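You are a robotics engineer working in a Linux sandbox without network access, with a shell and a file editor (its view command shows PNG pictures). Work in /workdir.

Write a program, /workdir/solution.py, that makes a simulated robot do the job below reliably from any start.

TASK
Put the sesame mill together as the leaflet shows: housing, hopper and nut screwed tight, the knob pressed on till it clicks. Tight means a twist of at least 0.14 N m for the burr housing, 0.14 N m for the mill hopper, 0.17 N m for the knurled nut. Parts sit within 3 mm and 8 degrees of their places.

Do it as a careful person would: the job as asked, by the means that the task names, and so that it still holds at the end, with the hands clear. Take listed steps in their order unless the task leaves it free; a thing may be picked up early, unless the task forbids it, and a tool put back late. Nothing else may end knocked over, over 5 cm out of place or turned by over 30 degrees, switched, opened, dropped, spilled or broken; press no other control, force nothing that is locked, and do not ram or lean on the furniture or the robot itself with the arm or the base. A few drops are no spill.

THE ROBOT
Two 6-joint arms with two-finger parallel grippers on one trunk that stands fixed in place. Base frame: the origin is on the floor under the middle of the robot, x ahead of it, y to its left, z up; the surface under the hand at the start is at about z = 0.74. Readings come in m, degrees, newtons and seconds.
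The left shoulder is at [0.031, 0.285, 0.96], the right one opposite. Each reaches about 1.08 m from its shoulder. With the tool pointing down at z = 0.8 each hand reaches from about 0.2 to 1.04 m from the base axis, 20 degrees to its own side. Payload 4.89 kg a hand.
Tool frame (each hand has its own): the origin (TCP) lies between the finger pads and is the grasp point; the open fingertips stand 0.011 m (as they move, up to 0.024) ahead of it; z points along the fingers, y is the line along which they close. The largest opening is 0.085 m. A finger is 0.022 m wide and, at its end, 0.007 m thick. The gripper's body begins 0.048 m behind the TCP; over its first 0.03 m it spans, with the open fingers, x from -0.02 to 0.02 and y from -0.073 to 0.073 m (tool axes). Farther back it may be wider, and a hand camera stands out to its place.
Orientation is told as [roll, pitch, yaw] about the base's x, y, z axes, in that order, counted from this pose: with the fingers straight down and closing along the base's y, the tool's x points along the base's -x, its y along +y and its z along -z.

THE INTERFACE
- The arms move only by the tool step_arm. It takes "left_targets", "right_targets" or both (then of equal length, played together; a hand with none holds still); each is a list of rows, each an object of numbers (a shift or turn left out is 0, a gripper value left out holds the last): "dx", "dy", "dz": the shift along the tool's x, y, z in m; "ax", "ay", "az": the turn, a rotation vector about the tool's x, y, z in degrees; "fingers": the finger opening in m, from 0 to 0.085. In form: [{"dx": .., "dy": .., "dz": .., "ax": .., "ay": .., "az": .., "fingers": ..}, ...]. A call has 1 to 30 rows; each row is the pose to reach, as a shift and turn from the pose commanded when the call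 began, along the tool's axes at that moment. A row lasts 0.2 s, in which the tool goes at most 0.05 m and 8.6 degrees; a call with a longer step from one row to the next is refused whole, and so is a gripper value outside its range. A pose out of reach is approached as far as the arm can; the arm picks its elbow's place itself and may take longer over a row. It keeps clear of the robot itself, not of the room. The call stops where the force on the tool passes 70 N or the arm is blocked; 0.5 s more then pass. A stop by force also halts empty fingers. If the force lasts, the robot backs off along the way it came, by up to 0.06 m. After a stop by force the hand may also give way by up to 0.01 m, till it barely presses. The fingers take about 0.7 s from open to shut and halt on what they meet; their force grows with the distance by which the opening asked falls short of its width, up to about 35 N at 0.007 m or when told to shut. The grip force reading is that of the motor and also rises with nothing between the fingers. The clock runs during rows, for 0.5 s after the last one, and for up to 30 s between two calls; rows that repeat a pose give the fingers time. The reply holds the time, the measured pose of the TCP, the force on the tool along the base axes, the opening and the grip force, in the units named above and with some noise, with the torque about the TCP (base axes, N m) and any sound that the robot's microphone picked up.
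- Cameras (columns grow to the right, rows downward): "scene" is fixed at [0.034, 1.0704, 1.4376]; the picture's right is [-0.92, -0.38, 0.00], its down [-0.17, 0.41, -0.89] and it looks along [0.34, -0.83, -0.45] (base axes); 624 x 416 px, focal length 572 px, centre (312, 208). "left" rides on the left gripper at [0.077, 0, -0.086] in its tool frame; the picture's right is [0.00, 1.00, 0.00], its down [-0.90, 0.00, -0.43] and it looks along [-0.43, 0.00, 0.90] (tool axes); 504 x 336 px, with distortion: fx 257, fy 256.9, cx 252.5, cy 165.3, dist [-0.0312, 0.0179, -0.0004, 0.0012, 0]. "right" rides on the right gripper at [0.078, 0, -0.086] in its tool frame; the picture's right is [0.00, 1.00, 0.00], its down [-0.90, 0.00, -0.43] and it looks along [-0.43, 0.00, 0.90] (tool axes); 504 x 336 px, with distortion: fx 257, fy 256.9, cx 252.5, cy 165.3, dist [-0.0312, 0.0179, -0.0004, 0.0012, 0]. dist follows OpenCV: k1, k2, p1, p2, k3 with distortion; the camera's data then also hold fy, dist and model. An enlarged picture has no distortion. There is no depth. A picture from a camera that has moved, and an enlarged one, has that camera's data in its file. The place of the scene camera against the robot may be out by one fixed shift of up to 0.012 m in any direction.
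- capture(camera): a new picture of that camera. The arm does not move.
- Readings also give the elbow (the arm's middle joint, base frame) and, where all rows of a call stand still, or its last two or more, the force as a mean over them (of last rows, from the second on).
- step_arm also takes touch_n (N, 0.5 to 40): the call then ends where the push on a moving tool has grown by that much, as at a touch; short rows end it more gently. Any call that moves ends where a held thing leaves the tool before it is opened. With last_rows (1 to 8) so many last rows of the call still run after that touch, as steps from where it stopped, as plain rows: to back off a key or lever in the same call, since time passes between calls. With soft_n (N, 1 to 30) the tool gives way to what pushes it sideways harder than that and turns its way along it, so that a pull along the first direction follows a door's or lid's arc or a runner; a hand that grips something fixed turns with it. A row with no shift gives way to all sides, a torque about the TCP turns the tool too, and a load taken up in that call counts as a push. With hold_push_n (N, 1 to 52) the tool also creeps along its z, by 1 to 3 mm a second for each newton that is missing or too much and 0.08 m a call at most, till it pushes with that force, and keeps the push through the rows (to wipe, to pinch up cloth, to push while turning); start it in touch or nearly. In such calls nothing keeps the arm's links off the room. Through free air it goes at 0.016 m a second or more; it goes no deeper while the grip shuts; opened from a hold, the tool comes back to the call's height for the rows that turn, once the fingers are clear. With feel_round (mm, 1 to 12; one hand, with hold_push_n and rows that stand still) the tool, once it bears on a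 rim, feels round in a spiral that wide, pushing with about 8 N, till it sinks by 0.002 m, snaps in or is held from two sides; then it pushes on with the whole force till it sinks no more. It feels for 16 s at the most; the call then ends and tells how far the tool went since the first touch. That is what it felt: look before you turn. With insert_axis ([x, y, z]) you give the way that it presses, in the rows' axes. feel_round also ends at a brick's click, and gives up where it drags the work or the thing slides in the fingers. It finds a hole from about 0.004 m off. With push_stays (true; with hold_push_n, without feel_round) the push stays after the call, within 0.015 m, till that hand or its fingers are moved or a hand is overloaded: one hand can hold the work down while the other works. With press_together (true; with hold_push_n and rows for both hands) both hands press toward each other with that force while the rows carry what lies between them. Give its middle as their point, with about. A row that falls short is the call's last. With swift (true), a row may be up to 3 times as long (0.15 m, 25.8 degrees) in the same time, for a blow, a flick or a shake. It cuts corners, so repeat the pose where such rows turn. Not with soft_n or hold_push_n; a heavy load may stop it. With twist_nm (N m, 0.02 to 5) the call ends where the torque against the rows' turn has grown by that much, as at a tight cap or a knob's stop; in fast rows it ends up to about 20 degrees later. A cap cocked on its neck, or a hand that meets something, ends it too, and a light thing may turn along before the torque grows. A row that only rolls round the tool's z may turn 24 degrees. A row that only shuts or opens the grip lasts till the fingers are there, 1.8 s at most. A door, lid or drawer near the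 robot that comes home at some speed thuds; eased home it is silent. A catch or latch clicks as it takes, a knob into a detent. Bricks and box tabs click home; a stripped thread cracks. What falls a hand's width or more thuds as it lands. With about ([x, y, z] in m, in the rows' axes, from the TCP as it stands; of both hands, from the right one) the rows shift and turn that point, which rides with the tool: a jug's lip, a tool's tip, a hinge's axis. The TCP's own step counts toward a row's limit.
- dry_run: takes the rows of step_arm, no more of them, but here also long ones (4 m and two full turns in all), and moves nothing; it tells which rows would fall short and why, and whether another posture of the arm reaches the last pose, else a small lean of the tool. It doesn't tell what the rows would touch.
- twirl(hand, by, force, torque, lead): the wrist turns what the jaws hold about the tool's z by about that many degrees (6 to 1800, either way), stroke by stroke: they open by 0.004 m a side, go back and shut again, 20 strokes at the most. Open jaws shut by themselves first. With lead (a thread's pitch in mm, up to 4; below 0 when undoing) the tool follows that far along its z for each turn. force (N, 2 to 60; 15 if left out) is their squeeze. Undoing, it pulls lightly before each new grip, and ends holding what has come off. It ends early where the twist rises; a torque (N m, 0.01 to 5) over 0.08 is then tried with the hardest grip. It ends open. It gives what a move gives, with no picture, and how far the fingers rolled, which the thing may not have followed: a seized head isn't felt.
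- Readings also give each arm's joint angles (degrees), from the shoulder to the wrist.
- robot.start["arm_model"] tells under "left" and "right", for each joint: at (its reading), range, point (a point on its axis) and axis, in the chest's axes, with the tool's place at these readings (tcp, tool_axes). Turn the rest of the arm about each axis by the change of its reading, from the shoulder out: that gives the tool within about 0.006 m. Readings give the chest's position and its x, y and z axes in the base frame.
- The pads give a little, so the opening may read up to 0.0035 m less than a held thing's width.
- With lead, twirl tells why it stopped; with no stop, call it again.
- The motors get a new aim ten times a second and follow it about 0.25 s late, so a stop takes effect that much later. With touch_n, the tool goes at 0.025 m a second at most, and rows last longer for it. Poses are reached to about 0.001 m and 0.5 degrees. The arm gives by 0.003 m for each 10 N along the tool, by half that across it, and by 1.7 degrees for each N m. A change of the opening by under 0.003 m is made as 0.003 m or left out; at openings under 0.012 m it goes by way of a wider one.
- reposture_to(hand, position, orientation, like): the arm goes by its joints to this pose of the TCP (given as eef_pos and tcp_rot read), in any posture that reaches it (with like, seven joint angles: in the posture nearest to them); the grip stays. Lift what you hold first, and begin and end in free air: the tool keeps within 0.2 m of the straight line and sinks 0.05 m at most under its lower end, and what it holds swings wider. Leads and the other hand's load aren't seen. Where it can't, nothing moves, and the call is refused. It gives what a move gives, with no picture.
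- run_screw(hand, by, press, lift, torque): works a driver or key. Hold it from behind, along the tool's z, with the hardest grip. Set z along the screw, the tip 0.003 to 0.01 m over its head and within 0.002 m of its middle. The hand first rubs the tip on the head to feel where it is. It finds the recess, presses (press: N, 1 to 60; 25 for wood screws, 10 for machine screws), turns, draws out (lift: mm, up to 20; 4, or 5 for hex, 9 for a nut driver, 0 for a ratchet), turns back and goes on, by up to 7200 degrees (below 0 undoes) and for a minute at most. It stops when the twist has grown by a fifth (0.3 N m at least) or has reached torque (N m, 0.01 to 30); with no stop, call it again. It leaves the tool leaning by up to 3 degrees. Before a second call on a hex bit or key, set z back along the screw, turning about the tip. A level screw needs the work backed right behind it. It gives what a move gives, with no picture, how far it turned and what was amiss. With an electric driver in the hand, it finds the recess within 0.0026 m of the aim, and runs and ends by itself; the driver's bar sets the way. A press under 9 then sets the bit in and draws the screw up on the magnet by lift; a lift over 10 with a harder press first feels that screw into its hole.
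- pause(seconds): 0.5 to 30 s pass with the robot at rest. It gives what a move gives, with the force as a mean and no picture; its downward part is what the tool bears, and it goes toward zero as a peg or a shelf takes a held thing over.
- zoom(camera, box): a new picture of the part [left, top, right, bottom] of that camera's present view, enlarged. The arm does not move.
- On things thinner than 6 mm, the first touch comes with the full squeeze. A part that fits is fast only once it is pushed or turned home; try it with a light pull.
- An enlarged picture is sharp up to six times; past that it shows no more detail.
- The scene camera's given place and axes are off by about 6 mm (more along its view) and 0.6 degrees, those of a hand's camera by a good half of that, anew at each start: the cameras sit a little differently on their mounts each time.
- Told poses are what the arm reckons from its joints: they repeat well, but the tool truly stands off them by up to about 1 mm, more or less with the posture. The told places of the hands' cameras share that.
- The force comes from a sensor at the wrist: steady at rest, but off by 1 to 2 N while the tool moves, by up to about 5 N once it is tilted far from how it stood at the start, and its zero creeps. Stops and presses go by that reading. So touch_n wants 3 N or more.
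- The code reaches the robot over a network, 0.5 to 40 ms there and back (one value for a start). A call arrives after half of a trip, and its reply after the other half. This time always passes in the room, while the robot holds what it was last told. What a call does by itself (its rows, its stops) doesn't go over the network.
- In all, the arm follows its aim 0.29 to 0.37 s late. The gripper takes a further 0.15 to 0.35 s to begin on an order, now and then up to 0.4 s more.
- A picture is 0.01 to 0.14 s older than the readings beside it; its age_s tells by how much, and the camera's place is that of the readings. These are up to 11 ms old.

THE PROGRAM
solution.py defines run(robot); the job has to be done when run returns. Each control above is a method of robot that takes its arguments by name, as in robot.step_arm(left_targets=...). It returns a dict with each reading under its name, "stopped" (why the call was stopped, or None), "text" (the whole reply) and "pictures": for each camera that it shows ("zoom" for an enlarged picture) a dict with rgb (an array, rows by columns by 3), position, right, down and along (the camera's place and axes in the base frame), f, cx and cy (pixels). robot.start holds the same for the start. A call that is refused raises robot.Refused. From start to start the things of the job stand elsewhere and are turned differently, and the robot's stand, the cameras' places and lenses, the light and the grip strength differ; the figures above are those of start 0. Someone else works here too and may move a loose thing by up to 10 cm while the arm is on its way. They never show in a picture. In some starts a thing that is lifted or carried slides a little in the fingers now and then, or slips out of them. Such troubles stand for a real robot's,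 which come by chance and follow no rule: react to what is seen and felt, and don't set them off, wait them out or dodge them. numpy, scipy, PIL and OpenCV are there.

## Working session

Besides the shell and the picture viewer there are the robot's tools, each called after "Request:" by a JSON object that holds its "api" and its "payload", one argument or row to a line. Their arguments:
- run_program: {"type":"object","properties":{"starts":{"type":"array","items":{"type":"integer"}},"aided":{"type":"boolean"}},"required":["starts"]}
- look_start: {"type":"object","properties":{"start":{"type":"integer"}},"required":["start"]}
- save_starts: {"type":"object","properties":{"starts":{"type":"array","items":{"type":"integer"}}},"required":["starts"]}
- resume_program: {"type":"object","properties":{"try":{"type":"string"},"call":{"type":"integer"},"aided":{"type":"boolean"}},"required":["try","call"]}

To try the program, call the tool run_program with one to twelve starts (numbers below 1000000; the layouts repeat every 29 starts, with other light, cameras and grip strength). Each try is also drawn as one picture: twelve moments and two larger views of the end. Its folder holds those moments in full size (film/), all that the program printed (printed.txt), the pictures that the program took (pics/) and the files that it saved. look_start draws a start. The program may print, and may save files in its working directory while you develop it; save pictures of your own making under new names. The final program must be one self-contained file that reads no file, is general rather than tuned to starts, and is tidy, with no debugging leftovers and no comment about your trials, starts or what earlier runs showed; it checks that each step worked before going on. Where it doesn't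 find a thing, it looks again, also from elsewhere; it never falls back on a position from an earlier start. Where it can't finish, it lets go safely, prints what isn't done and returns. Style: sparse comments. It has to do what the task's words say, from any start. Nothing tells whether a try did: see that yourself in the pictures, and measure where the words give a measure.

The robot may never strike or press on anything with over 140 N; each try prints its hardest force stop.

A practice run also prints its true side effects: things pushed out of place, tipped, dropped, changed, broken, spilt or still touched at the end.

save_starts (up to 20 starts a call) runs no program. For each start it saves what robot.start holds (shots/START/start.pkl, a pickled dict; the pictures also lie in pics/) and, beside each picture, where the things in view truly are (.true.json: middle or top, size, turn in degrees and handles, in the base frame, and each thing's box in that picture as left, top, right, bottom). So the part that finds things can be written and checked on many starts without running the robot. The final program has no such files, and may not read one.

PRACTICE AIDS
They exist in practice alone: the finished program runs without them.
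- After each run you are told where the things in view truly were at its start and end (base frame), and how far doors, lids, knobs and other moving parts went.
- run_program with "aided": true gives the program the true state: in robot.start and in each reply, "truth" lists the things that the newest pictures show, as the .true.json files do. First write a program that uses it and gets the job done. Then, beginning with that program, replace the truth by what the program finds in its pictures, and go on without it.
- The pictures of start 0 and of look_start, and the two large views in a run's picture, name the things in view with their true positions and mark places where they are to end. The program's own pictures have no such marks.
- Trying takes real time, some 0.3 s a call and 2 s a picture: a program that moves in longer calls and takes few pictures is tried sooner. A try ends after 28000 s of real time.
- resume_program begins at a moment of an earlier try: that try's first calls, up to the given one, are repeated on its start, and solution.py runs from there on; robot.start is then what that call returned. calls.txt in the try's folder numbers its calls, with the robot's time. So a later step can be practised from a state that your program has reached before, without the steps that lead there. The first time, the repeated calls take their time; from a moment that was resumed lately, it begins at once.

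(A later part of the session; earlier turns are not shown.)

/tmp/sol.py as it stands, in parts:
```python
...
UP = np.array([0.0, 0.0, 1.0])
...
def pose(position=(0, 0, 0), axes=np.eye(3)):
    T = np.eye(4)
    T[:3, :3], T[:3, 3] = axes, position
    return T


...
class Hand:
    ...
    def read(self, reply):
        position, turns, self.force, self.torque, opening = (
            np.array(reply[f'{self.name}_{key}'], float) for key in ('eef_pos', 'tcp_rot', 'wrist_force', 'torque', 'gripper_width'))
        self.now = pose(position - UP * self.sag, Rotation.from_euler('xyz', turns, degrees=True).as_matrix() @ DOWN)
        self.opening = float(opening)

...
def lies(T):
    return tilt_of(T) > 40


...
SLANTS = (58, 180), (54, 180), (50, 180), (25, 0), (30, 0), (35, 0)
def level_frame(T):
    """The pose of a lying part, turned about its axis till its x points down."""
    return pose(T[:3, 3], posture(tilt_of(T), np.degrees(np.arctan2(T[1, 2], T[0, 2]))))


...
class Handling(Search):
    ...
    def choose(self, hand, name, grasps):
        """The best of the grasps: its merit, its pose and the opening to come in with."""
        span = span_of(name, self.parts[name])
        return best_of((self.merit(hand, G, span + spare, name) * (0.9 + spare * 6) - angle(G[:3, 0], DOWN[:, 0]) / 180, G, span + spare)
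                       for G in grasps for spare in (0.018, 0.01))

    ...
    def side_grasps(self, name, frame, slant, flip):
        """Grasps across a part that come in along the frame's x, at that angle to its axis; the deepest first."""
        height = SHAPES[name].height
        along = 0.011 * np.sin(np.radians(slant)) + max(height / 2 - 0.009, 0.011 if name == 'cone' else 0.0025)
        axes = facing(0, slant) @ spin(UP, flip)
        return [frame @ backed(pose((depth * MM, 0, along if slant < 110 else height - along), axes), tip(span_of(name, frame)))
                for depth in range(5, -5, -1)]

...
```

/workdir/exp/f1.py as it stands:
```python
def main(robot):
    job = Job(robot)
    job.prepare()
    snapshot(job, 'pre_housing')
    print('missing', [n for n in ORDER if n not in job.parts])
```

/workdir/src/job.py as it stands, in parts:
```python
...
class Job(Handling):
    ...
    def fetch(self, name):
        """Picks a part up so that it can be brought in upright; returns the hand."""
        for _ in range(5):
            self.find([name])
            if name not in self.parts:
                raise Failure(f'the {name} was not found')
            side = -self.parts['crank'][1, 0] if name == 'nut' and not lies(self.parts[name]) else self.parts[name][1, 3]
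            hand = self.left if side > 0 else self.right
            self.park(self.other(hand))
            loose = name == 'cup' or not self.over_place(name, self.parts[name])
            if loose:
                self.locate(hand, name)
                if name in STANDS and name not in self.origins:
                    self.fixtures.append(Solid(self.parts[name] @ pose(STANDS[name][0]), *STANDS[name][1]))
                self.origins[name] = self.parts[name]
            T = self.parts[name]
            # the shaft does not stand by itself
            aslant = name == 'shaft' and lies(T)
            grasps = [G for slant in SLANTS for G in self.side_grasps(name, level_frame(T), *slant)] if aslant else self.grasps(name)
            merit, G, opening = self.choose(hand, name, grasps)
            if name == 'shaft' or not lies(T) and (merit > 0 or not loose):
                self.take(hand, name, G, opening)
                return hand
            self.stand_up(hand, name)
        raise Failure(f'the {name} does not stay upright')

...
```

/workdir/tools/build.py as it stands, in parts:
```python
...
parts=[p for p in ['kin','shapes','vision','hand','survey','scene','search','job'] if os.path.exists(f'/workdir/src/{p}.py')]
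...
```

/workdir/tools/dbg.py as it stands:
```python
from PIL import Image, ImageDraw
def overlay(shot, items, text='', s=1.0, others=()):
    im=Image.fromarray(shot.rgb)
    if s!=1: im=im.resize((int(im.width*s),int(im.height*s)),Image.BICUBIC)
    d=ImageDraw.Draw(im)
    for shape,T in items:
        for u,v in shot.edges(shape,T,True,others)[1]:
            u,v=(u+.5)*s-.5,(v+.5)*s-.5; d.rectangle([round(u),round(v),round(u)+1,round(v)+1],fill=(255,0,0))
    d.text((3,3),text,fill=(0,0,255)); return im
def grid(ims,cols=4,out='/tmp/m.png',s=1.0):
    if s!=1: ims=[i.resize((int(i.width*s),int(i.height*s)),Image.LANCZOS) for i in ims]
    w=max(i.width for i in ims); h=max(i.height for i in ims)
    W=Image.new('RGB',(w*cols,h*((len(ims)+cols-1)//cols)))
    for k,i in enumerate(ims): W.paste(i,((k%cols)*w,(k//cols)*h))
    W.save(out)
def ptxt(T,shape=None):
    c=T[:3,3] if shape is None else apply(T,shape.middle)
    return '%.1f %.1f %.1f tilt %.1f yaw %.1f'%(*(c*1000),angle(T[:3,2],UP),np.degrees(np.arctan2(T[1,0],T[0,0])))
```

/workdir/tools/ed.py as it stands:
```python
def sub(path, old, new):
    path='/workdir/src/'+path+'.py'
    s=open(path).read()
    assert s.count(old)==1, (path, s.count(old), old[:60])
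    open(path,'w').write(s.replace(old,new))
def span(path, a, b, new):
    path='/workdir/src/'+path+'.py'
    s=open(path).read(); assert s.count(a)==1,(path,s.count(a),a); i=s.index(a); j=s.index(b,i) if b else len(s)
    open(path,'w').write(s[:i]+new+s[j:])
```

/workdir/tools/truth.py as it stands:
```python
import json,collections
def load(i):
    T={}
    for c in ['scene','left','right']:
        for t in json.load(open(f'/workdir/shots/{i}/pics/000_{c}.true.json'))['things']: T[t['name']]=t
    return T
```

```bash
cd /workdir && python tools/build.py --out /tmp/sol.py && python tools/relocate.py "housing|shaft|cone|ring|sleeve|hopper|lid" 1 032 034 | awk '{print $1,$3,$9,$12,$13,"now",$19,$22,$23,$24,$25}'
```

```text
032_start0 housing 0.0 0.76 0.64 now 0.0 0.79 0.67 ok 1.7s
032_start0 shaft 0.0 0.65 0.49 now 0.0 0.65 0.50 ok 0.7s
032_start0 cone 0.0 0.69 0.69 now 0.0 0.69 0.69 ok 0.4s
032_start0 ring 0.0 0.70 0.57 now 0.0 0.72 0.68 ok 0.9s
032_start0 sleeve 0.0 0.79 0.74 now 0.0 0.78 0.77 ok 0.3s
032_start0 hopper 0.0 0.64 0.71 now 0.0 0.64 0.70 ok 1.3s
032_start0 lid 0.0 0.86 0.71 now 0.0 0.86 0.71 ok 0.8s
032_start13 housing 0.0 0.73 0.65 now 0.0 0.78 0.66 ok 1.6s
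032_start13 housing 0.0 0.70 0.66 now 0.0 0.76 0.67 ok 1.5s
032_start13 shaft 0.0 0.73 0.45 now 0.0 0.73 0.46 ok 0.6s
032_start13 shaft 0.0 0.72 0.48 now 0.0 0.72 0.50 ok 0.6s
032_start13 cone 0.0 0.62 0.72 now 0.0 0.62 0.72 ok 0.4s
032_start15 housing 0.0 0.66 0.66 now 0.0 0.76 0.74 ok 1.5s
032_start15 shaft 0.0 0.67 0.54 now 0.0 0.67 0.55 ok 0.7s
032_start15 cone 0.0 0.69 0.71 now 0.0 0.69 0.71 ok 0.4s
032_start15 ring 16.9 0.71 0.70 now 17.0 0.74 0.73 ok 0.9s
032_start15 sleeve 0.0 0.83 0.76 now 0.0 0.83 0.78 ok 0.3s
032_start15 hopper 14.6 0.68 0.78 now 14.6 0.67 0.77 ok 1.4s
032_start15 hopper 14.7 0.68 0.80 now 14.7 0.68 0.79 ok 1.4s
032_start15 hopper 14.6 0.66 0.81 now 14.6 0.65 0.80 ok 1.3s
032_start15 hopper 14.6 0.70 0.80 now 14.9 0.68 0.80 ok 1.3s
032_start15 hopper 14.7 0.69 0.80 now 14.7 0.69 0.79 ok 1.3s
032_start15 hopper 14.7 0.68 0.79 now 14.6 0.68 0.78 ok 1.4s
034_start13 housing 0.0 0.77 0.62 now 0.0 0.77 0.62 ok 1.7s
034_start13 shaft 0.0 0.56 0.46 now 0.0 0.55 0.46 ok 0.7s
034_start13 cone 0.0 0.65 0.61 now 0.0 0.66 0.61 ok 0.4s
034_start13 ring 0.0 0.73 0.65 now 0.0 0.74 0.73 ok 0.8s
034_start13 sleeve 0.0 0.84 0.67 now 0.0 0.82 0.77 ok 0.5s
034_start13 hopper 0.0 0.69 0.74 now 0.0 0.69 0.73 ok 1.2s
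034_start13 lid 0.0 0.88 0.74 now 0.0 0.88 0.74 ok 0.8s
034_start15 housing 0.0 0.75 0.74 now 0.0 0.75 0.74 ok 1.4s
034_start15 shaft 0.0 0.63 0.52 now 0.0 0.63 0.52 ok 0.6s
034_start15 cone 0.0 0.70 0.70 now 0.0 0.70 0.70 ok 0.4s
034_start15 ring 16.9 0.71 0.69 now 17.1 0.73 0.73 ok 0.9s
034_start15 sleeve 0.0 0.83 0.73 now 0.0 0.83 0.76 ok 0.3s
034_start15 hopper 14.7 0.70 0.80 now 14.7 0.69 0.79 ok 1.4s
034_start15 hopper 0.0 0.67 0.69 now 0.0 0.67 0.67 ok 1.1s
034_start15 lid 19.1 0.79 0.75 now 19.1 0.79 0.76 ok 0.9s
034_start18 housing 0.0 0.82 0.68 now 0.0 0.82 0.68 ok 1.5s
034_start18 shaft 0.0 0.74 0.51 now 0.0 0.73 0.53 ok 0.7s
034_start18 cone 0.0 0.76 0.72 now 0.0 0.76 0.72 ok 0.4s
034_start18 ring 0.0 0.72 0.59 now 0.0 0.73 0.70 ok 0.8s
034_start18 sleeve 4.6 0.81 0.69 now 0.0 0.78 0.81 ok 0.3s
034_start18 hopper 0.0 0.66 0.69 now 0.0 0.66 0.69 ok 1.3s
034_start18 lid 0.0 0.81 0.75 now 0.0 0.81 0.75 ok 0.8s
034_start8 housing 0.0 0.81 0.53 now 0.0 0.81 0.53 ok 1.4s
034_start8 shaft 0.0 0.71 0.45 now 0.0 0.71 0.46 ok 0.6s
034_start8 cone 0.0 0.75 0.72 now 0.0 0.75 0.72 ok 0.4s
034_start8 ring 0.0 0.72 0.50 now 0.0 0.72 0.66 ok 0.7s
034_start8 sleeve 0.0 0.83 0.72 now 0.0 0.83 0.77 ok 0.4s
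034_start8 hopper 10.4 0.62 0.71 now 10.3 0.62 0.70 ok 1.5s
034_start8 lid 21.1 0.83 0.80 now 21.1 0.83 0.80 ok 0.9s
```

```bash
cd /workdir && cat > /tmp/e5.py <<'EOF'
exec(open('/workdir/tools/ed.py').read())
sub('job', """            T = self.parts[name]
            # the shaft does not stand by itself
            aslant = name == 'shaft' and lies(T)
            grasps = [G for slant in SLANTS for G in self.side_grasps(name, level_frame(T), *slant)] if aslant else self.grasps(name)
            merit, G, opening = self.choose(hand, name, grasps)
""", """            T, grasps = self.parts[name], self.grasps(name)
            # the shaft cannot be stood on the table, so it is brought in with the hand aslant
            if name == 'shaft' and lies(T):
                frames = [level_frame(T) @ pose(UP * along) for along in (0, 0.012, 0.025)]
                grasps = [G for frame in frames for slant in SLANTS for G in self.side_grasps(name, frame, *slant)]
            merit, G, opening = self.choose(hand, name, grasps)
""")
EOF
python /tmp/e5.py; python tools/build.py && timeout 500 python tools/mock.py 3 2>&1 | tail -5
```

```text
[490] glance housing  housing 0.00
[524] glance housing (540.3 402.7 769.9 t92.0>-123 y59.4) housing 0.05
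Not finished: the housing was not found. Not done: housing, shaft, cone, ring, sleeve, hopper, lid, crank, nut, knob.
end t=0 calls=526
calls 264 rows 2228 pics 262
```

```bash
cd /workdir && timeout 100 python -u tools/mock.py 3 2>&1 | head -50 | cut -c1-150; cat tools/leads.py
```

```text
[14] glance cup (599.4 -69.9 741.7 t0.1>51 y0.0) cup 0.84
calibrate left 6 [  0.05  -0.85  -1.52  -6.68  -0.2    0.04 599.98 -69.   786.81] 0.19
calibrate right 6 [  0.07  -0.88  -1.39  -6.49  -0.28  -0.08 599.98 -69.01 786.71] 0.192
boards [[0.258, 0.59, 0.0], [0.258, -0.593, 0.0]] leaflet (667.5 -60.0 740.8 t0.0>0 y24.0)
[60] glance nut (578.5 -389.8 753.4 t0.7>115 y-0.0) nut 0.90 knob 0.87 sleeve 0.53
[62] glance knob (523.8 -437.3 764.3 t82.7>128 y106.5) knob 0.87 nut 0.55 cone 0.39
[64] glance ring (443.2 190.2 748.2 t1.4>-110 y0.0) ring 0.92 knob 0.86 nut 0.67
[65] glance lid (516.9 -247.1 751.0 t8.5>-153 y-120.2) lid 0.90 sleeve 0.65 housing 0.38
[67] glance nut (679.8 -289.6 729.3 t8.2>163 y0.1) nut 0.63 crank 0.62 cone 0.56
[68] glance knob (568.3 288.1 738.3 t34.5>-169 y-166.1) knob 0.87 cone 0.86 nut 0.67
[69] glance sleeve (510.2 375.9 749.0 t0.7>-148 y-0.0) sleeve 0.83 cone 0.58 knob 0.50
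[71] glance hopper (429.0 -403.4 751.9 t20.1>117 y120.0) hopper 0.57 lid 0.52 knob 0.48
[88] glance housing (667.8 -290.2 745.3 t17.3>100 y89.7) housing 0.05 shaft 0.00
[106] glance housing (679.4 -283.3 745.9 t21.8>-87 y-90.1) housing 0.04 shaft 0.00
[106] snapshot pre_housing t=0
[124] glance housing (672.6 -299.3 751.5 t31.1>54 y60.2) housing 0.05
[142] glance housing (664.5 -285.0 744.3 t15.4>52 y29.9) housing 0.06
[160] glance housing  housing 0.00
Again: the housing was not found.
[178] glance housing  housing 0.00
[212] glance housing (540.3 402.7 769.9 t92.0>-123 y59.4) housing 0.05
Again: the housing was not found.
[230] glance housing  housing 0.00
[264] glance housing (540.3 402.7 769.9 t92.0>-123 y59.4) housing 0.05
Again: the housing was not found.
[282] glance housing  housing 0.00
[316] glance housing (540.3 402.7 769.9 t92.0>-123 y59.4) housing 0.05
Again: the housing was not found.
[334] glance housing  housing 0.00
import sys,glob,time; RUNS=sys.argv[1:]; sys.argv=['x']
import os; os.environ['SOL']='/tmp/geo_sol.py'
exec(open('/workdir/tools/mock.py').read().split("if __name__")[0].replace("G['likeness']=lambda *a:1.0",""))
def mk(d):
    s=Shot.__new__(Shot); s.__dict__.update(d); s.cache={}; return s
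for run in RUNS:
    i=int(run.split('start')[1])%29
    L=pickle.load(open(f'/workdir/runs/{run}/log.pkl','rb')); sv=[l for l in L if l[1]=='survey']
    m=Mock(i); job=Job(m); job.parts={'cup':m.parts['cup']}
    chart=Chart([mk(d) for d in sv[1][3]],0.74); job.furnish(chart); t=time.time()
    out=[];seen=[]
    for v,name,T in job.leads(chart,ORDER):
        p=middle_of(name,T)
        true=[n for n,P in m.parts.items() if np.linalg.norm(middle_of(n,P)[:2]-p[:2])<0.03 or n=='crank' and np.linalg.norm(apply(P,np.array([.05,0,0]))[:2]-p[:2])<0.03]
        if true and true[0]!=name: continue
        if any(np.linalg.norm(p-q)<0.012 for q in seen): continue
        seen.append(p); out.append('%s%s %.2f'%('' if true else '~',name,v))
    print(run,'%.0fs'%(time.time()-t),out[:24])
```

```bash
cd /workdir && python tools/build.py --exp exp/f1.py --out /tmp/geo_sol.py && python tools/leads.py 034_start18 034_start13 034_start15 034_start8 2>&1 | cut -c1-420
```

```text
boards [[0.555, 0.245, -4.5], [0.57, -0.343, -4.5]] leaflet (757.5 -10.0 740.0 t0.0>0 y-1.5)
034_start18 26s ['knob 0.74', 'cone 0.72', 'ring 0.70', 'sleeve 0.67', 'nut 0.61', 'housing 0.57', 'lid 0.57', 'crank 0.50', 'hopper 0.47', '~crank 0.38', '~ring 0.37', '~cone 0.36', 'shaft 0.34', '~crank 0.34', '~cone 0.33', '~ring 0.30', '~cone 0.29', '~crank 0.28', '~crank 0.28', '~cone 0.28', 'crank 0.27', '~cone 0.26', '~ring 0.25', '~crank 0.25']
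boards [[0.59, 0.367, -1.5], [0.603, -0.225, -10.5]] leaflet (792.5 42.5 740.0 t0.0>0 y1.5)
034_start13 26s ['lid 0.75', 'ring 0.68', 'cone 0.65', 'crank 0.58', 'sleeve 0.58', 'housing 0.57', 'hopper 0.56', 'nut 0.53', 'knob 0.45', '~ring 0.40', '~crank 0.34', '~cone 0.32', '~crank 0.30', '~knob 0.30', 'crank 0.29', '~crank 0.28', '~knob 0.28', '~crank 0.27', 'shaft 0.27', '~knob 0.27', '~cone 0.26', '~hopper 0.26', '~crank 0.26', '~knob 0.25']
boards [[0.415, 0.272, 10.5], [0.435, -0.333, 0.0]] leaflet (645.0 -90.0 740.0 t0.0>0 y10.5)
034_start15 23s ['ring 0.68', 'knob 0.68', 'cone 0.66', 'nut 0.65', 'hopper 0.62', 'crank 0.60', 'sleeve 0.54', 'lid 0.51', 'housing 0.51', '~cone 0.39', 'shaft 0.34', '~crank 0.34', '~shaft 0.33', '~crank 0.33', '~sleeve 0.33', '~crank 0.32', '~crank 0.31', '~sleeve 0.30', '~sleeve 0.30', '~ring 0.30', '~crank 0.29', '~cone 0.28', '~ring 0.26', '~ring 0.26']
boards [[0.765, 0.345, 0.0], [0.77, -0.26, -4.5]] leaflet (935.0 157.5 740.0 t0.0>0 y-15.0)
034_start8 23s ['ring 0.66', 'cone 0.65', 'knob 0.63', 'ring 0.61', 'nut 0.56', 'sleeve 0.49', 'housing 0.49', '~cone 0.44', '~ring 0.40', 'lid 0.40', '~crank 0.39', '~knob 0.38', 'hopper 0.38', '~crank 0.33', '~crank 0.31', 'shaft 0.31', '~cone 0.30', 'crank 0.30', 'crank 0.29', '~crank 0.29', '~ring 0.28', '~cone 0.27', '~cone 0.27', '~knob 0.26']
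```

```bash
cd /workdir && python tools/build.py
```

```text
(no output)
```

Request:
{"api": "run_program", "payload": {
  "starts": [41,45,46,50,48,38,42,37]
}}

```text
start 41: the program ran to its end; ended at 646 s after 348 calls; force stops 0; side effects: none; picture: runs/037_start41/film.png
truly, at the start (base frame, m): mill cup middle [0.435, -0.057, 0.763], turned 152.0 degrees; mill shaft middle [0.527, 0.108, 0.803], turned -91.0 degrees; cone burr middle [0.433, 0.231, 0.762], turned -36.0 degrees; ring burr middle [0.514, 0.183, 0.761], turned 29.0 degrees; spacer sleeve middle [0.561, 0.34, 0.747], turned 178.0 degrees; hopper lid middle [0.279, -0.411, 0.757], turned 112.0 degrees; mill crank middle [0.493, -0.35, 0.768], turned -90.0 degrees; burr housing middle [0.289, 0.251, 0.762], turned -48.0 degrees; mill hopper middle [0.598, -0.4, 0.765], turned 27.0 degrees; knurled nut middle [0.442, -0.373, 0.757], turned -45.0 degrees; crank knob middle [0.402, -0.469, 0.761], turned 17.0 degrees; crank board middle [0.403, -0.388, 0.749], turned -90.0 degrees; burr board middle [0.438, 0.189, 0.752], turned -91.0 degrees; mill leaflet middle [0.717, -0.105, 0.873], turned -92.0 degrees
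truly, at the end (base frame, m): mill cup middle [0.436, -0.057, 0.763], turned 153.0 degrees; mill shaft middle [0.436, -0.057, 0.833], turned -89.0 degrees; cone burr middle [0.436, -0.057, 0.806], turned -28.0 degrees; ring burr middle [0.459, 0.065, 0.769], turned 122.0 degrees; spacer sleeve middle [0.561, 0.34, 0.747], turned 178.0 degrees; hopper lid middle [0.279, -0.411, 0.757], turned 112.0 degrees; mill crank middle [0.493, -0.35, 0.768], turned -90.0 degrees; burr housing middle [0.436, -0.057, 0.793], turned -69.0 degrees; mill hopper middle [0.598, -0.4, 0.765], turned 27.0 degrees; knurled nut middle [0.442, -0.373, 0.757], turned -45.0 degrees; crank knob middle [0.402, -0.469, 0.761], turned 17.0 degrees; crank board middle [0.403, -0.388, 0.749], turned -90.0 degrees; napkin middle [0.512, -0.844, 0.763], its own corners [[0.52, -0.86, 0.74], [0.603, -0.828, 0.741], [0.452, -0.825, 0.793], [0.417, -0.801, 0.741]], 15% lying open
[196] STOP 0.0 0.0853 stopped in row 12 (left hand): the held thing left the tool; the commanded pose is now the measured one
Again: the ring slipped out.
[226] STOP 0.0 0.0853 stopped in row 7 (left hand): the held thing left the tool; the commanded pose is now the measured one
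Again: the ring slipped out.
Again: the ring is not where it was.
Again: the ring is not where it was.
Again: the ring is not where it was.
Again: the ring is not where it was.
Again: the ring is not where it was.
Not finished: the ring is not where it was. Not done: ring, sleeve, hopper, lid, crank, nut, knob.
end t=646 calls=348

start 45: the program ran to its end; ended at 877 s after 445 calls; force stops 0; side effects: none; picture: runs/037_start45/film.png
truly, at the start (base frame, m): mill cup middle [0.458, 0.007, 0.763], turned 109.0 degrees; mill shaft middle [0.545, 0.292, 0.803], turned -95.0 degrees; cone burr middle [0.514, 0.394, 0.762], turned 65.0 degrees; ring burr middle [0.352, 0.453, 0.761], turned 4.0 degrees; spacer sleeve middle [0.578, 0.522, 0.747], turned 174.0 degrees; hopper lid middle [0.318, -0.031, 0.748], turned 131.0 degrees; mill crank middle [0.562, -0.21, 0.768], turned -87.0 degrees; burr housing middle [0.316, 0.152, 0.755], turned 171.0 degrees; mill hopper middle [0.575, 0.018, 0.765], turned -166.0 degrees; knurled nut middle [0.421, -0.293, 0.757], turned -21.0 degrees; crank knob middle [0.517, -0.374, 0.761], turned -115.0 degrees; crank board middle [0.474, -0.253, 0.749], turned -87.0 degrees; burr board middle [0.463, 0.38, 0.752], turned -95.0 degrees; mill leaflet middle [0.75, -0.006, 0.873], turned -85.0 degrees
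truly, at the end (base frame, m): mill cup middle [0.458, 0.006, 0.763], turned 103.0 degrees; mill shaft middle [0.458, 0.006, 0.833], turned -89.0 degrees; cone burr middle [0.458, 0.006, 0.806], turned 92.0 degrees; ring burr middle [0.458, 0.007, 0.804], turned 89.0 degrees; spacer sleeve middle [0.578, 0.522, 0.747], turned 174.0 degrees; hopper lid middle [0.318, -0.031, 0.748], turned 131.0 degrees; mill crank middle [0.562, -0.21, 0.768], turned -87.0 degrees; burr housing middle [0.458, 0.006, 0.793], turned 88.0 degrees; mill hopper middle [0.575, 0.018, 0.765], turned -166.0 degrees; knurled nut middle [0.421, -0.293, 0.757], turned -21.0 degrees; crank knob middle [0.517, -0.374, 0.761], turned -115.0 degrees; napkin middle [0.562, -0.694, 0.763], its own corners [[0.57, -0.71, 0.74], [0.653, -0.678, 0.741], [0.502, -0.675, 0.793], [0.467, -0.651, 0.741]], 15% lying open; burr board middle [0.463, 0.38, 0.752], turned -95.0 degrees; crank board middle [0.474, -0.253, 0.749], turned -87.0 degrees
Again: the sleeve is not where it was.
Again: the sleeve is not where it was.
Again: the sleeve is not where it was.
Again: the sleeve is not where it was.
Again: the sleeve is not where it was.
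Again: the sleeve is not where it was.
Again: the sleeve is not where it was.
Not finished: the sleeve is not where it was. Not done: sleeve, hopper, lid, crank, nut, knob.
end t=877 calls=445

start 46: the program ran to its end; ended at 520 s after 293 calls; force stops 0; side effects: none; picture: runs/037_start46/film.png
truly, at the start (base frame, m): mill cup middle [0.461, -0.017, 0.763], turned 28.0 degrees; mill shaft middle [0.539, 0.138, 0.803], turned -95.0 degrees; cone burr middle [0.451, 0.278, 0.762], turned -82.0 degrees; ring burr middle [0.317, 0.018, 0.752], turned -179.0 degrees; spacer sleeve middle [0.296, 0.279, 0.747], turned 89.0 degrees; hopper lid middle [0.34, -0.265, 0.757], turned 168.0 degrees; mill crank middle [0.568, -0.313, 0.768], turned -92.0 degrees; burr housing middle [0.606, 0.226, 0.762], turned -21.0 degrees; mill hopper middle [0.565, -0.476, 0.774], turned 91.0 degrees; knurled nut middle [0.442, -0.301, 0.757], turned -9.0 degrees; crank knob middle [0.472, -0.173, 0.752], turned -7.0 degrees; crank board middle [0.476, -0.348, 0.749], turned -92.0 degrees; mill leaflet middle [0.767, -0.04, 0.873], turned -87.0 degrees; burr board middle [0.456, 0.225, 0.752], turned -95.0 degrees
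truly, at the end (base frame, m): mill cup middle [0.462, -0.02, 0.763], turned 25.0 degrees; mill shaft middle [0.462, -0.02, 0.833], turned -90.0 degrees; cone burr middle [0.462, -0.02, 0.806], turned -90.0 degrees; ring burr middle [0.462, -0.02, 0.804], turned -87.0 degrees; spacer sleeve middle [0.297, 0.28, 0.747], turned 87.0 degrees; hopper lid middle [0.34, -0.265, 0.757], turned 168.0 degrees; mill crank middle [0.568, -0.313, 0.768], turned -92.0 degrees; burr housing middle [0.462, -0.02, 0.793], turned -87.0 degrees; mill hopper middle [0.565, -0.476, 0.774], turned 91.0 degrees; knurled nut middle [0.442, -0.301, 0.757], turned -9.0 degrees; crank knob middle [0.472, -0.173, 0.752], turned -7.0 degrees; crank board middle [0.476, -0.348, 0.749], turned -92.0 degrees; napkin middle [0.562, -0.794, 0.763], its own corners [[0.57, -0.81, 0.74], [0.653, -0.778, 0.741], [0.502, -0.775, 0.793], [0.467, -0.751, 0.741]], 15% lying open
Again: the ring was not gripped.
Again: the ring is not where it was.
Again: the sleeve was not gripped.
Again: the sleeve was not gripped.
Again: the sleeve cannot be reached.
Again: the sleeve cannot be reached.
Again: the sleeve cannot be reached.
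Again: the sleeve cannot be reached.
Again: the sleeve cannot be reached.
Not finished: the sleeve cannot be reached. Not done: sleeve, hopper, lid, crank, nut, knob.
end t=520 calls=293

start 50: the program ran to its end; ended at 1017 s after 600 calls; force stops 0; side effects: none; picture: runs/037_start50/film.png
truly, at the start (base frame, m): mill cup middle [0.456, -0.085, 0.763], turned -143.0 degrees; mill shaft middle [0.486, 0.154, 0.803], turned -92.0 degrees; cone burr middle [0.402, 0.278, 0.762], turned 69.0 degrees; ring burr middle [0.328, 0.014, 0.752], turned -174.0 degrees; spacer sleeve middle [0.326, 0.341, 0.771], turned -143.0 degrees; hopper lid middle [0.272, -0.411, 0.754], turned 13.0 degrees; mill crank middle [0.505, -0.301, 0.768], turned -84.0 degrees; burr housing middle [0.63, 0.246, 0.755], turned 73.0 degrees; mill hopper middle [0.283, -0.308, 0.774], turned 168.0 degrees; knurled nut middle [0.412, -0.348, 0.757], turned -26.0 degrees; crank knob middle [0.444, -0.23, 0.761], turned -133.0 degrees; mill leaflet middle [0.723, -0.098, 0.873], turned -97.0 degrees; burr board middle [0.398, 0.237, 0.752], turned -92.0 degrees; crank board middle [0.419, -0.348, 0.749], turned -84.0 degrees
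truly, at the end (base frame, m): mill cup middle [0.457, -0.084, 0.763], turned -136.0 degrees; ring burr middle [0.457, -0.084, 0.804], turned -169.0 degrees; spacer sleeve middle [0.457, -0.084, 0.841], turned -161.0 degrees; hopper lid middle [0.457, -0.084, 0.852], turned 91.0 degrees; mill crank middle [0.456, -0.051, 0.872], turned 91.0 degrees; burr housing middle [0.457, -0.084, 0.793], turned 12.0 degrees; mill hopper middle [0.457, -0.084, 0.825], turned 102.0 degrees; knurled nut middle [0.457, -0.082, 0.884], turned -148.0 degrees; crank knob middle [0.456, -0.017, 0.881], turned 129.0 degrees; crank board middle [0.419, -0.348, 0.749], turned -84.0 degrees; napkin middle [0.512, -0.794, 0.763], its own corners [[0.52, -0.81, 0.74], [0.603, -0.778, 0.741], [0.453, -0.775, 0.793], [0.418, -0.75, 0.741]], 15% lying open
[150] held cone (515.0 -84.4 903.9 t0.9>-114 y23.3) SLID match 0.42 (0.3 0.3 -39.9 t0.1>136 y29.9) -> (1.3 0.7 -41.0 t0.7>-113 y23.3)
[195] held sleeve (518.5 -85.8 900.5 t3.5>172 y-0.1) SLID match 0.67 (-0.9 -0.2 -48.5 t0.1>90 y0.3) -> (4.9 0.1 -52.3 t3.6>175 y0.2)
[213] held sleeve (520.2 -85.3 905.9 t4.1>171 y0.1) SLID match 0.66 (4.9 0.1 -52.2 t3.6>175 y0.2) -> (5.8 0.1 -51.2 t4.2>177 y0.2)
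Again: the sleeve does not go into its place.
[238] held sleeve (386.7 340.4 768.1 t9.9>-172 y1.9) SLID match 0.81 (15.2 1.2 -49.7 t30.2>-179 y0.1) -> (22.3 1.8 -45.9 t40.0>-177 y2.3)
[279] held hopper (336.4 -277.0 766.0 t1.3>-152 y0.3) SLID match 0.70 (18.1 -0.4 -50.4 t30.1>-180 y-17.4) -> (21.4 0.0 -51.8 t31.3>-179 y-17.3)
Again: the right arm finds no clear way.
Again: the right arm finds no clear way.
Again: the right arm finds no clear way.
Again: the right arm finds no clear way.
[546] held knob (410.4 -232.7 778.4 t80.7>-60 y-58.2) SLID match 0.71 (-17.3 -0.1 -19.7 t86.2>-0 y4.6) -> (-17.2 -0.1 -19.8 t83.6>-1 y2.4)
The mill is put together.
end t=1017 calls=600

start 48: the program ran to its end; ended at 637 s after 343 calls; force stops 0; side effects: none; picture: runs/037_start48/film.png
truly, at the start (base frame, m): mill cup middle [0.522, 0.039, 0.763], turned 178.0 degrees; mill shaft middle [0.576, 0.254, 0.803], turned -89.0 degrees; cone burr middle [0.514, 0.301, 0.762], turned -146.0 degrees; ring burr middle [0.412, 0.194, 0.759], turned -62.0 degrees; spacer sleeve middle [0.572, 0.284, 0.771], turned 123.0 degrees; hopper lid middle [0.388, -0.242, 0.757], turned -104.0 degrees; mill crank middle [0.547, -0.225, 0.768], turned -97.0 degrees; burr housing middle [0.336, 0.278, 0.762], turned 21.0 degrees; mill hopper middle [0.414, -0.03, 0.765], turned 22.0 degrees; knurled nut middle [0.467, -0.296, 0.757], turned -51.0 degrees; crank knob middle [0.336, -0.159, 0.761], turned -146.0 degrees; crank board middle [0.453, -0.252, 0.749], turned -97.0 degrees; mill leaflet middle [0.762, 0.031, 0.873], turned -88.0 degrees; burr board middle [0.483, 0.332, 0.752], turned -89.0 degrees
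truly, at the end (base frame, m): mill cup middle [0.522, 0.039, 0.763], turned 178.0 degrees; mill shaft middle [0.576, 0.254, 0.803], turned -89.0 degrees; cone burr middle [0.514, 0.301, 0.762], turned -146.0 degrees; ring burr middle [0.412, 0.194, 0.759], turned -62.0 degrees; spacer sleeve middle [0.572, 0.284, 0.771], turned 123.0 degrees; hopper lid middle [0.388, -0.242, 0.757], turned -104.0 degrees; mill crank middle [0.547, -0.225, 0.768], turned -97.0 degrees; burr housing middle [0.336, 0.278, 0.762], turned 21.0 degrees; mill hopper middle [0.414, -0.03, 0.765], turned 22.0 degrees; knurled nut middle [0.467, -0.296, 0.757], turned -51.0 degrees; crank knob middle [0.336, -0.159, 0.761], turned -146.0 degrees; napkin middle [0.562, -0.694, 0.763], its own corners [[0.57, -0.71, 0.74], [0.653, -0.678, 0.741], [0.502, -0.675, 0.793], [0.467, -0.651, 0.741]], 15% lying open; burr board middle [0.483, 0.332, 0.752], turned -89.0 degrees; crank board middle [0.453, -0.252, 0.749], turned -97.0 degrees
Again: the housing is not where it was.
Again: the housing is not where it was.
Again: the housing is not where it was.
Again: the housing is not where it was.
Again: the housing is not where it was.
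Again: the housing is not where it was.
Again: the housing is not where it was.
Not finished: the housing is not where it was. Not done: housing, shaft, cone, ring, sleeve, hopper, lid, crank, nut, knob.
end t=637 calls=343

start 38: the program ran to its end; ended at 788 s after 454 calls; force stops 0; side effects: none; picture: runs/037_start38/film.png
truly, at the start (base frame, m): mill cup middle [0.586, 0.063, 0.763], turned -15.0 degrees; mill shaft middle [0.67, 0.307, 0.803], turned -88.0 degrees; cone burr middle [0.561, 0.437, 0.762], turned 37.0 degrees; ring burr middle [0.794, 0.507, 0.752], turned 175.0 degrees; spacer sleeve middle [0.446, 0.473, 0.771], turned -81.0 degrees; hopper lid middle [0.413, -0.236, 0.755], turned 24.0 degrees; mill crank middle [0.662, -0.162, 0.768], turned -96.0 degrees; burr housing middle [0.472, 0.234, 0.761], turned -72.0 degrees; mill hopper middle [0.459, -0.117, 0.774], turned 138.0 degrees; knurled nut middle [0.608, -0.242, 0.757], turned 61.0 degrees; crank knob middle [0.668, -0.037, 0.752], turned 107.0 degrees; crank board middle [0.568, -0.19, 0.749], turned -96.0 degrees; mill leaflet middle [0.863, 0.05, 0.873], turned -93.0 degrees; burr board middle [0.577, 0.384, 0.752], turned -88.0 degrees
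truly, at the end (base frame, m): mill cup middle [0.586, 0.064, 0.763], turned -18.0 degrees; mill shaft middle [0.586, 0.065, 0.833], turned -115.0 degrees; cone burr middle [0.586, 0.064, 0.806], turned 8.0 degrees; ring burr middle [0.586, 0.064, 0.804], turned -147.0 degrees; spacer sleeve middle [0.586, 0.065, 0.841], turned -103.0 degrees; hopper lid middle [0.586, 0.065, 0.852], turned 20.0 degrees; mill crank middle [0.587, 0.098, 0.872], turned 88.0 degrees; burr housing middle [0.586, 0.064, 0.793], turned -148.0 degrees; mill hopper middle [0.586, 0.064, 0.825], turned 66.0 degrees; knurled nut middle [0.586, 0.066, 0.884], turned -124.0 degrees; crank knob middle [0.588, 0.132, 0.881], turned 57.0 degrees; burr board middle [0.577, 0.384, 0.752], turned -88.0 degrees; napkin middle [0.662, -0.644, 0.763], its own corners [[0.67, -0.66, 0.74], [0.753, -0.628, 0.741], [0.602, -0.625, 0.793], [0.567, -0.601, 0.741]], 15% lying open
[419] held knob (668.3 -38.0 760.6 t2.4>-134 y119.9) SLID match 0.82 (12.0 0.6 -33.5 t57.8>-180 y176.6) -> (12.1 1.2 -32.9 t56.7>-177 y179.0)
[437] held knob (640.2 133.5 909.8 t1.0>144 y-0.1) SLID match 0.78 (0.1 -0.1 -35.8 t0.1>-135 y-0.0) -> (-0.3 0.1 -36.0 t0.9>149 y-0.1)
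The mill is put together.
end t=788 calls=454

start 42: the program ran to its end; ended at 791 s after 462 calls; force stops 0; side effects: none; picture: runs/037_start42/film.png
truly, at the start (base frame, m): mill cup middle [0.68, 0.075, 0.763], turned 50.0 degrees; mill shaft middle [0.679, 0.285, 0.803], turned -90.0 degrees; cone burr middle [0.606, 0.346, 0.762], turned 75.0 degrees; ring burr middle [0.779, 0.488, 0.752], turned -155.0 degrees; spacer sleeve middle [0.534, 0.255, 0.771], turned 18.0 degrees; hopper lid middle [0.55, -0.017, 0.748], turned 102.0 degrees; mill crank middle [0.697, -0.203, 0.768], turned -100.0 degrees; burr housing middle [0.47, 0.449, 0.764], turned -46.0 degrees; mill hopper middle [0.668, -0.334, 0.774], turned -14.0 degrees; knurled nut middle [0.659, -0.184, 0.757], turned -118.0 degrees; crank knob middle [0.462, -0.138, 0.755], turned 169.0 degrees; crank board middle [0.602, -0.225, 0.749], turned -100.0 degrees; burr board middle [0.589, 0.366, 0.752], turned -90.0 degrees
truly, at the end (base frame, m): mill cup middle [0.68, 0.075, 0.763], turned 54.0 degrees; ring burr middle [0.681, 0.075, 0.804], turned -111.0 degrees; spacer sleeve middle [0.68, 0.076, 0.841], turned 1.0 degrees; hopper lid middle [0.68, 0.076, 0.852], turned 102.0 degrees; mill crank middle [0.676, 0.108, 0.872], turned 97.0 degrees; burr housing middle [0.68, 0.075, 0.793], turned -111.0 degrees; mill hopper middle [0.68, 0.075, 0.825], turned -84.0 degrees; knurled nut middle [0.68, 0.077, 0.884], turned 89.0 degrees; crank knob middle [0.672, 0.143, 0.881], turned 163.0 degrees; burr board middle [0.589, 0.366, 0.752], turned -90.0 degrees; napkin middle [0.712, -0.644, 0.763], its own corners [[0.72, -0.66, 0.74], [0.803, -0.628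, 0.741], [0.652, -0.625, 0.793], [0.617, -0.601, 0.741]], 15% lying open
[158] held cone (737.9 74.6 906.8 t0.7>58 y30.7) SLID match 0.69 (-0.3 0.4 -38.7 t0.4>-27 y30.0) -> (-0.4 0.1 -37.8 t0.7>49 y30.0)
[290] held crank (672.2 132.1 903.7 t0.5>-114 y96.6) SLID match 0.72 (0.1 -0.6 -27.1 t0.3>108 y0.0) -> (-0.2 -0.0 -27.5 t0.7>175 y-0.7)
[426] held knob (519.9 -139.0 768.7 t4.1>-6 y11.6) SLID match 0.76 (-5.3 -0.1 -34.9 t35.2>1 y14.0) -> (-6.4 -0.1 -35.1 t39.2>1 y14.7)
The mill is put together.
end t=791 calls=462

start 37: the program ran to its end; ended at 1121 s after 617 calls; force stops 0; side effects: none; picture: runs/037_start37/film.png
truly, at the start (base frame, m): mill cup middle [0.853, 0.026, 0.763], turned 126.0 degrees; mill shaft middle [0.864, 0.26, 0.803], turned -90.0 degrees; cone burr middle [0.757, 0.395, 0.762], turned 62.0 degrees; ring burr middle [0.944, 0.354, 0.752], turned -77.0 degrees; spacer sleeve middle [0.645, 0.372, 0.771], turned 3.0 degrees; hopper lid middle [0.635, -0.195, 0.757], turned 57.0 degrees; mill crank middle [0.867, -0.228, 0.768], turned -94.0 degrees; burr housing middle [0.701, 0.139, 0.755], turned -12.0 degrees; mill hopper middle [0.628, -0.396, 0.77], turned 101.0 degrees; knurled nut middle [0.777, -0.206, 0.757], turned 56.0 degrees; crank knob middle [0.651, -0.334, 0.761], turned -63.0 degrees; burr board middle [0.774, 0.34, 0.752], turned -90.0 degrees; crank board middle [0.774, -0.259, 0.749], turned -94.0 degrees
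truly, at the end (base frame, m): mill cup middle [0.806, 0.026, 0.763], turned 123.0 degrees; mill shaft middle [0.805, 0.027, 0.833], turned -135.0 degrees; cone burr middle [0.805, 0.026, 0.806], turned 48.0 degrees; ring burr middle [0.806, 0.026, 0.804], turned -88.0 degrees; spacer sleeve middle [0.805, 0.027, 0.841], turned -27.0 degrees; hopper lid middle [0.805, 0.027, 0.852], turned 57.0 degrees; mill crank middle [0.785, 0.053, 0.872], turned 128.0 degrees; burr housing middle [0.806, 0.026, 0.793], turned -89.0 degrees; mill hopper middle [0.806, 0.026, 0.825], turned 23.0 degrees; knurled nut middle [0.804, 0.028, 0.884], turned -101.0 degrees; crank knob middle [0.763, 0.08, 0.881], turned -35.0 degrees
Again: the housing was not gripped.
Again: the housing is not where it was.
[292] held hopper (757.3 33.5 903.4 t0.5>-4 y49.8) SLID match 0.64 (0.4 -0.1 -49.2 t0.2>134 y-120.0) -> (0.5 -0.1 -51.1 t0.4>163 y-120.0)
[352] STOP 0.0269 0.0 stopped in row 3 (right hand): the held thing left the tool; the commanded pose is now the measured one
Again: the crank slipped out.
[390] STOP 0.0269 0.0 stopped in row 4 (right hand): the held thing left the tool; the commanded pose is now the measured one
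Again: the crank slipped out.
[580] held knob (683.0 -335.0 770.3 t0.6>13 y148.7) SLID match 0.80 (15.5 0.3 -28.1 t58.3>180 y179.2) -> (15.1 -0.2 -26.7 t58.3>179 y178.6)
[600] held knob (786.8 26.2 913.5 t0.1>84 y-59.8) SLID match 0.71 (-0.0 0.1 -35.6 t0.3>45 y0.0) -> (-0.1 0.0 -32.1 t0.2>125 y-0.0)
The mill is put together.
end t=1121 calls=617
```

```bash
cd /workdir; for s in 41 45 48; do echo "== $s"; cut -c1-190 runs/037_start$s/trace.txt | grep -v "calibrate cup\|stroke\|snapshot" | awk '/locate ring|locate sleeve|locate housing|Again|glance (ring|sleeve|housing)|gripped ring|held ring|STOP|thud/' | head -34; done
```

```text
== 41
[56] glance ring (514.8 182.6 747.9 t0.7>-162 y150.1) ring 0.80 cone 0.42 knob 0.35
[66] glance sleeve (562.0 316.3 752.2 t82.8>90 y90.2) sleeve 0.51 knob 0.24 ring 0.24
[68] glance ring (962.1 -271.6 743.4 t11.0>79 y90.0) ring 0.41 housing 0.37 knob 0.27
[75] glance sleeve (204.5 -160.8 752.7 t85.1>-180 y-179.5) sleeve 0.47 crank 0.28 knob 0.22
[77] glance sleeve (158.8 198.9 746.6 t91.9>2 y-179.3) sleeve 0.30 knob 0.24 ring 0.21
[78] glance sleeve (214.4 -86.6 756.0 t109.0>-89 y90.6) sleeve 0.32 ring 0.22 crank 0.21
[79] glance sleeve (204.5 -199.4 751.3 t85.1>-180 y-179.2) sleeve 0.44 knob 0.23 cone 0.22
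[81] glance sleeve (215.0 -229.0 745.7 t89.5>-90 y-89.7) sleeve 0.32 knob 0.30 ring 0.25
[88] locate housing (292.2 251.0 748.9 t15.1>179 y-48.6) match 0.76 0.69 free (292.2 251.0 748.9 t15.1>179 y179.9)
[104] locate housing (348.7 250.5 750.1 t0.0>-145 y0.1) match 0.75 0.63 free (348.9 250.5 750.1 t0.5>-159 y0.0)
[187] locate ring (513.4 182.7 750.5 t0.0>-163 y-150.7) match 0.74 0.74 free (513.8 182.8 750.2 t1.1>-175 y-179.9)
[194] gripped ring 0.0409 merit 18.0 (514.0 183.4 791.7 t0.1>44 y-0.6)
[196] STOP 0.0 0.0853 stopped in row 12 (left hand): the held thing left the tool; the commanded pose is now the measured one
Again: the ring slipped out.
[212] glance ring (467.8 114.4 748.4 t0.9>131 y119.9) ring 0.78
[217] locate ring (467.1 114.6 750.3 t0.0>-154 y-93.5) match 0.71 0.68 free (467.4 114.7 750.1 t0.8>-159 y-150.0)
[224] gripped ring 0.0409 merit 18.0 (466.4 114.8 790.8 t0.3>-75 y-3.5)
[226] STOP 0.0 0.0853 stopped in row 7 (left hand): the held thing left the tool; the commanded pose is now the measured one
Again: the ring slipped out.
[242] glance ring (209.0 -471.8 760.6 t90.2>178 y-1.7) ring 0.55
[247] locate ring (197.3 -460.7 767.7 t74.4>180 y110.1) match 0.56 0.05 free (197.3 -460.7 767.5 t74.4>180 y-179.8)
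Again: the ring is not where it was.
[262] glance ring (209.1 -466.2 759.7 t90.2>178 y-1.2) ring 0.55
[267] locate ring (198.8 -454.0 764.0 t87.9>-0 y-48.2) match 0.58 0.05 free (198.9 -453.9 763.5 t87.9>-0 y-10.1)
Again: the ring is not where it was.
[282] glance ring (208.9 -465.0 759.5 t90.2>178 y-0.4) ring 0.55
[287] locate ring (198.7 -453.1 764.1 t87.9>-0 y-75.5) match 0.57 0.05 free (198.7 -453.0 763.6 t87.9>-0 y-7.0)
Again: the ring is not where it was.
[302] glance ring (208.9 -465.2 760.1 t90.2>178 y-1.0) ring 0.56
[307] locate ring (199.0 -453.3 764.7 t88.0>0 y-76.3) match 0.57 0.05 free (199.0 -453.2 764.2 t88.0>0 y-12.7)
Again: the ring is not where it was.
[322] glance ring (209.1 -471.1 760.8 t90.2>178 y-2.1) ring 0.55
[327] locate ring (197.2 -484.3 767.2 t74.4>180 y92.9) match 0.50 0.08 free (197.2 -484.5 766.8 t74.4>180 y179.7)
Again: the ring is not where it was.
== 45
[56] glance ring (353.4 454.8 745.8 t1.4>-128 y-90.1) ring 0.67 hopper 0.34 knob 0.30
[66] glance housing (316.7 151.7 742.6 t1.7>66 y-0.1) housing 0.60 hopper 0.52 ring 0.51
[70] glance sleeve (230.2 -550.8 740.2 t90.2>178 y60.9) sleeve 0.47 knob 0.39 ring 0.21
[72] glance sleeve (358.6 266.8 757.4 t87.1>175 y179.0) sleeve 0.26 knob 0.21 crank 0.20
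[73] glance sleeve (213.1 -385.8 737.1 t0.3>-144 y-0.0) sleeve 0.38 crank 0.28 cone 0.24
[74] glance sleeve (242.3 -343.9 748.3 t91.1>-62 y119.2) sleeve 0.27 crank 0.24 knob 0.18
[76] glance sleeve (581.9 547.3 742.6 t83.7>-92 y-90.9) sleeve 0.38 knob 0.26 cone 0.22
[79] glance sleeve (144.4 240.5 746.6 t90.6>1 y-179.5) sleeve 0.27 crank 0.25 knob 0.19
[82] glance sleeve (970.5 196.0 743.8 t83.5>-98 y-101.9) sleeve 0.35 ring 0.32 knob 0.26
[83] glance sleeve (579.8 539.5 754.7 t87.9>-93 y-92.7) sleeve 0.34 knob 0.27 crank 0.23
[85] glance sleeve (243.7 379.7 746.8 t88.6>69 y73.9) sleeve 0.25 crank 0.24 ring 0.20
[90] locate housing (315.9 152.3 740.8 t0.0>158 y171.0) match 0.78 0.66 free (316.2 152.2 740.7 t0.7>169 y-0.0)
[175] locate ring (351.7 452.9 750.2 t0.0>-174 y-175.7) match 0.76 0.75 free (352.1 452.9 750.0 t0.9>-174 y120.2)
[181] gripped ring 0.0408 merit 14.9 (351.1 452.3 790.0 t0.0>0 y4.7)
[185] held ring (460.9 65.3 904.9 t0.2>-20 y-93.3) kept match 0.58 (0.7 0.5 -39.8 t0.0>-178 y179.6) -> (0.6 -0.0 -39.9 t0.1>136 y178.3)
[198] locate sleeve (226.6 -553.9 742.4 t79.7>180 y179.7) match 0.45 0.09 free (226.6 -553.9 742.4 t79.7>180 y179.7)
Again: the sleeve is not where it was.
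[213] glance sleeve (213.6 -386.1 734.9 t0.6>-109 y-0.0) sleeve 0.37
[214] glance sleeve (230.4 -548.1 743.5 t89.5>179 y176.3) sleeve 0.47
[216] glance sleeve (582.6 548.3 742.4 t86.0>-92 y-91.2) sleeve 0.38
[217] glance sleeve (264.2 -384.0 750.6 t94.2>118 y-61.1) sleeve 0.22
[219] glance sleeve (144.7 232.5 747.7 t90.6>1 y-179.4) sleeve 0.29
[221] glance sleeve (962.8 151.0 750.3 t95.1>84 y-99.0) sleeve 0.24
[223] glance sleeve (252.4 401.0 732.3 t0.6>116 y0.0) sleeve 0.24
[224] glance sleeve (159.4 -185.3 752.0 t88.3>-1 y-0.4) sleeve 0.33
[225] glance sleeve (204.3 -197.3 751.0 t85.2>-180 y179.8) sleeve 0.34
[227] glance sleeve (618.3 503.5 749.1 t96.0>166 y-14.7) sleeve 0.32
[233] locate sleeve (195.6 -552.5 738.1 t0.0>-110 y-0.0) match 0.28 0.05 free (195.6 -552.2 737.6 t0.8>-88 y-0.0)
Again: the sleeve is not where it was.
[248] glance sleeve (230.3 -547.6 744.1 t89.5>179 y177.1) sleeve 0.50
[249] glance sleeve (213.6 -385.8 735.3 t0.4>-114 y-0.0) sleeve 0.36
[251] glance sleeve (582.1 546.7 744.8 t88.9>-92 y-91.9) sleeve 0.38
[252] glance sleeve (242.7 -343.4 747.6 t91.4>-62 y121.0) sleeve 0.23
[254] glance sleeve (181.8 225.6 746.0 t89.8>89 y89.9) sleeve 0.26
== 48
[64] glance ring (413.6 198.8 748.8 t26.2>-90 y-90.0) ring 0.68 hopper 0.26 sleeve 0.22
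[69] glance ring (1103.5 143.0 740.2 t2.5>-55 y0.0) ring 0.37 cone 0.29 sleeve 0.24
[71] glance ring (1104.5 52.3 741.8 t5.4>-88 y0.1) ring 0.37 cone 0.30 housing 0.29
[73] glance sleeve (573.8 284.1 746.4 t0.1>86 y-0.0) sleeve 0.69 knob 0.43 cone 0.33
[78] glance ring (1103.5 143.0 741.1 t2.5>-58 y0.0) ring 0.36 cone 0.29 crank 0.23
[81] glance sleeve (172.8 -492.8 747.3 t87.4>1 y0.4) sleeve 0.26 ring 0.24 crank 0.22
[82] glance ring (1099.8 49.2 744.6 t8.9>45 y59.9) ring 0.32 cone 0.29 housing 0.29
[84] glance sleeve (197.0 226.8 750.6 t89.7>90 y90.0) sleeve 0.23 hopper 0.23 ring 0.17
[87] glance sleeve (266.4 -526.4 750.1 t92.6>-178 y0.3) sleeve 0.32 crank 0.30 cone 0.27
[92] locate housing (415.4 -27.2 748.2 t22.7>-115 y29.1) match 0.22 0.09 free (415.4 -27.2 748.3 t22.7>-115 y-120.1)
Again: the housing is not where it was.
[110] glance housing (160.4 -255.0 767.9 t91.0>1 y-179.3) housing 0.26
[111] glance housing (176.5 -178.6 768.0 t88.3>-0 y-0.4) housing 0.43
[112] glance housing (166.8 -480.6 771.3 t94.3>0 y180.0) housing 0.41
[113] glance housing (261.5 -318.4 768.7 t89.0>-14 y-14.8) housing 0.17
[114] glance housing (240.8 -417.2 767.3 t90.3>-175 y7.2) housing 0.41
[116] glance housing (297.1 340.3 773.3 t95.3>180 y-0.2) housing 0.26
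[117] glance housing (297.7 -496.3 772.0 t93.2>179 y-0.4) housing 0.27
[119] glance housing (1086.9 50.8 746.2 t12.8>-1 y-0.0) housing 0.25
[121] glance housing (413.3 -30.4 773.9 t178.2>-97 y-180.0) housing 0.37
[122] glance housing (600.9 178.3 771.7 t99.0>91 y-89.1) housing 0.40
[127] locate housing (164.2 -167.0 769.1 t91.9>0 y-138.7) match 0.30 0.02 free (164.2 -166.9 769.1 t91.9>0 y-179.9)
Again: the housing is not where it was.
[145] glance housing (206.6 -175.9 771.8 t91.6>-180 y-0.4) housing 0.38
[146] glance housing (167.0 -481.4 770.9 t94.3>0 y179.8) housing 0.42
[147] glance housing (160.5 -251.5 772.5 t90.7>0 y-179.7) housing 0.27
[149] glance housing (175.4 172.5 768.4 t88.2>0 y0.3) housing 0.38
[150] glance housing (165.0 208.2 772.3 t92.7>46 y-134.5) housing 0.37
[151] glance housing (240.3 -410.1 769.6 t90.3>-175 y6.3) housing 0.40
[152] glance housing (298.0 -496.7 771.1 t93.6>179 y-0.6) housing 0.27
[153] glance housing (225.5 437.5 768.8 t89.7>-20 y-8.9) housing 0.39
[155] glance housing (413.3 -30.0 773.4 t178.3>-77 y-180.0) housing 0.37
[157] glance housing (1093.9 45.3 741.9 t4.5>12 y-0.1) housing 0.22
[162] locate housing (201.6 -490.9 774.7 t78.7>-180 y17.6) match 0.52 0.01 free (201.7 -491.0 774.8 t78.7>-180 y-179.9)
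```

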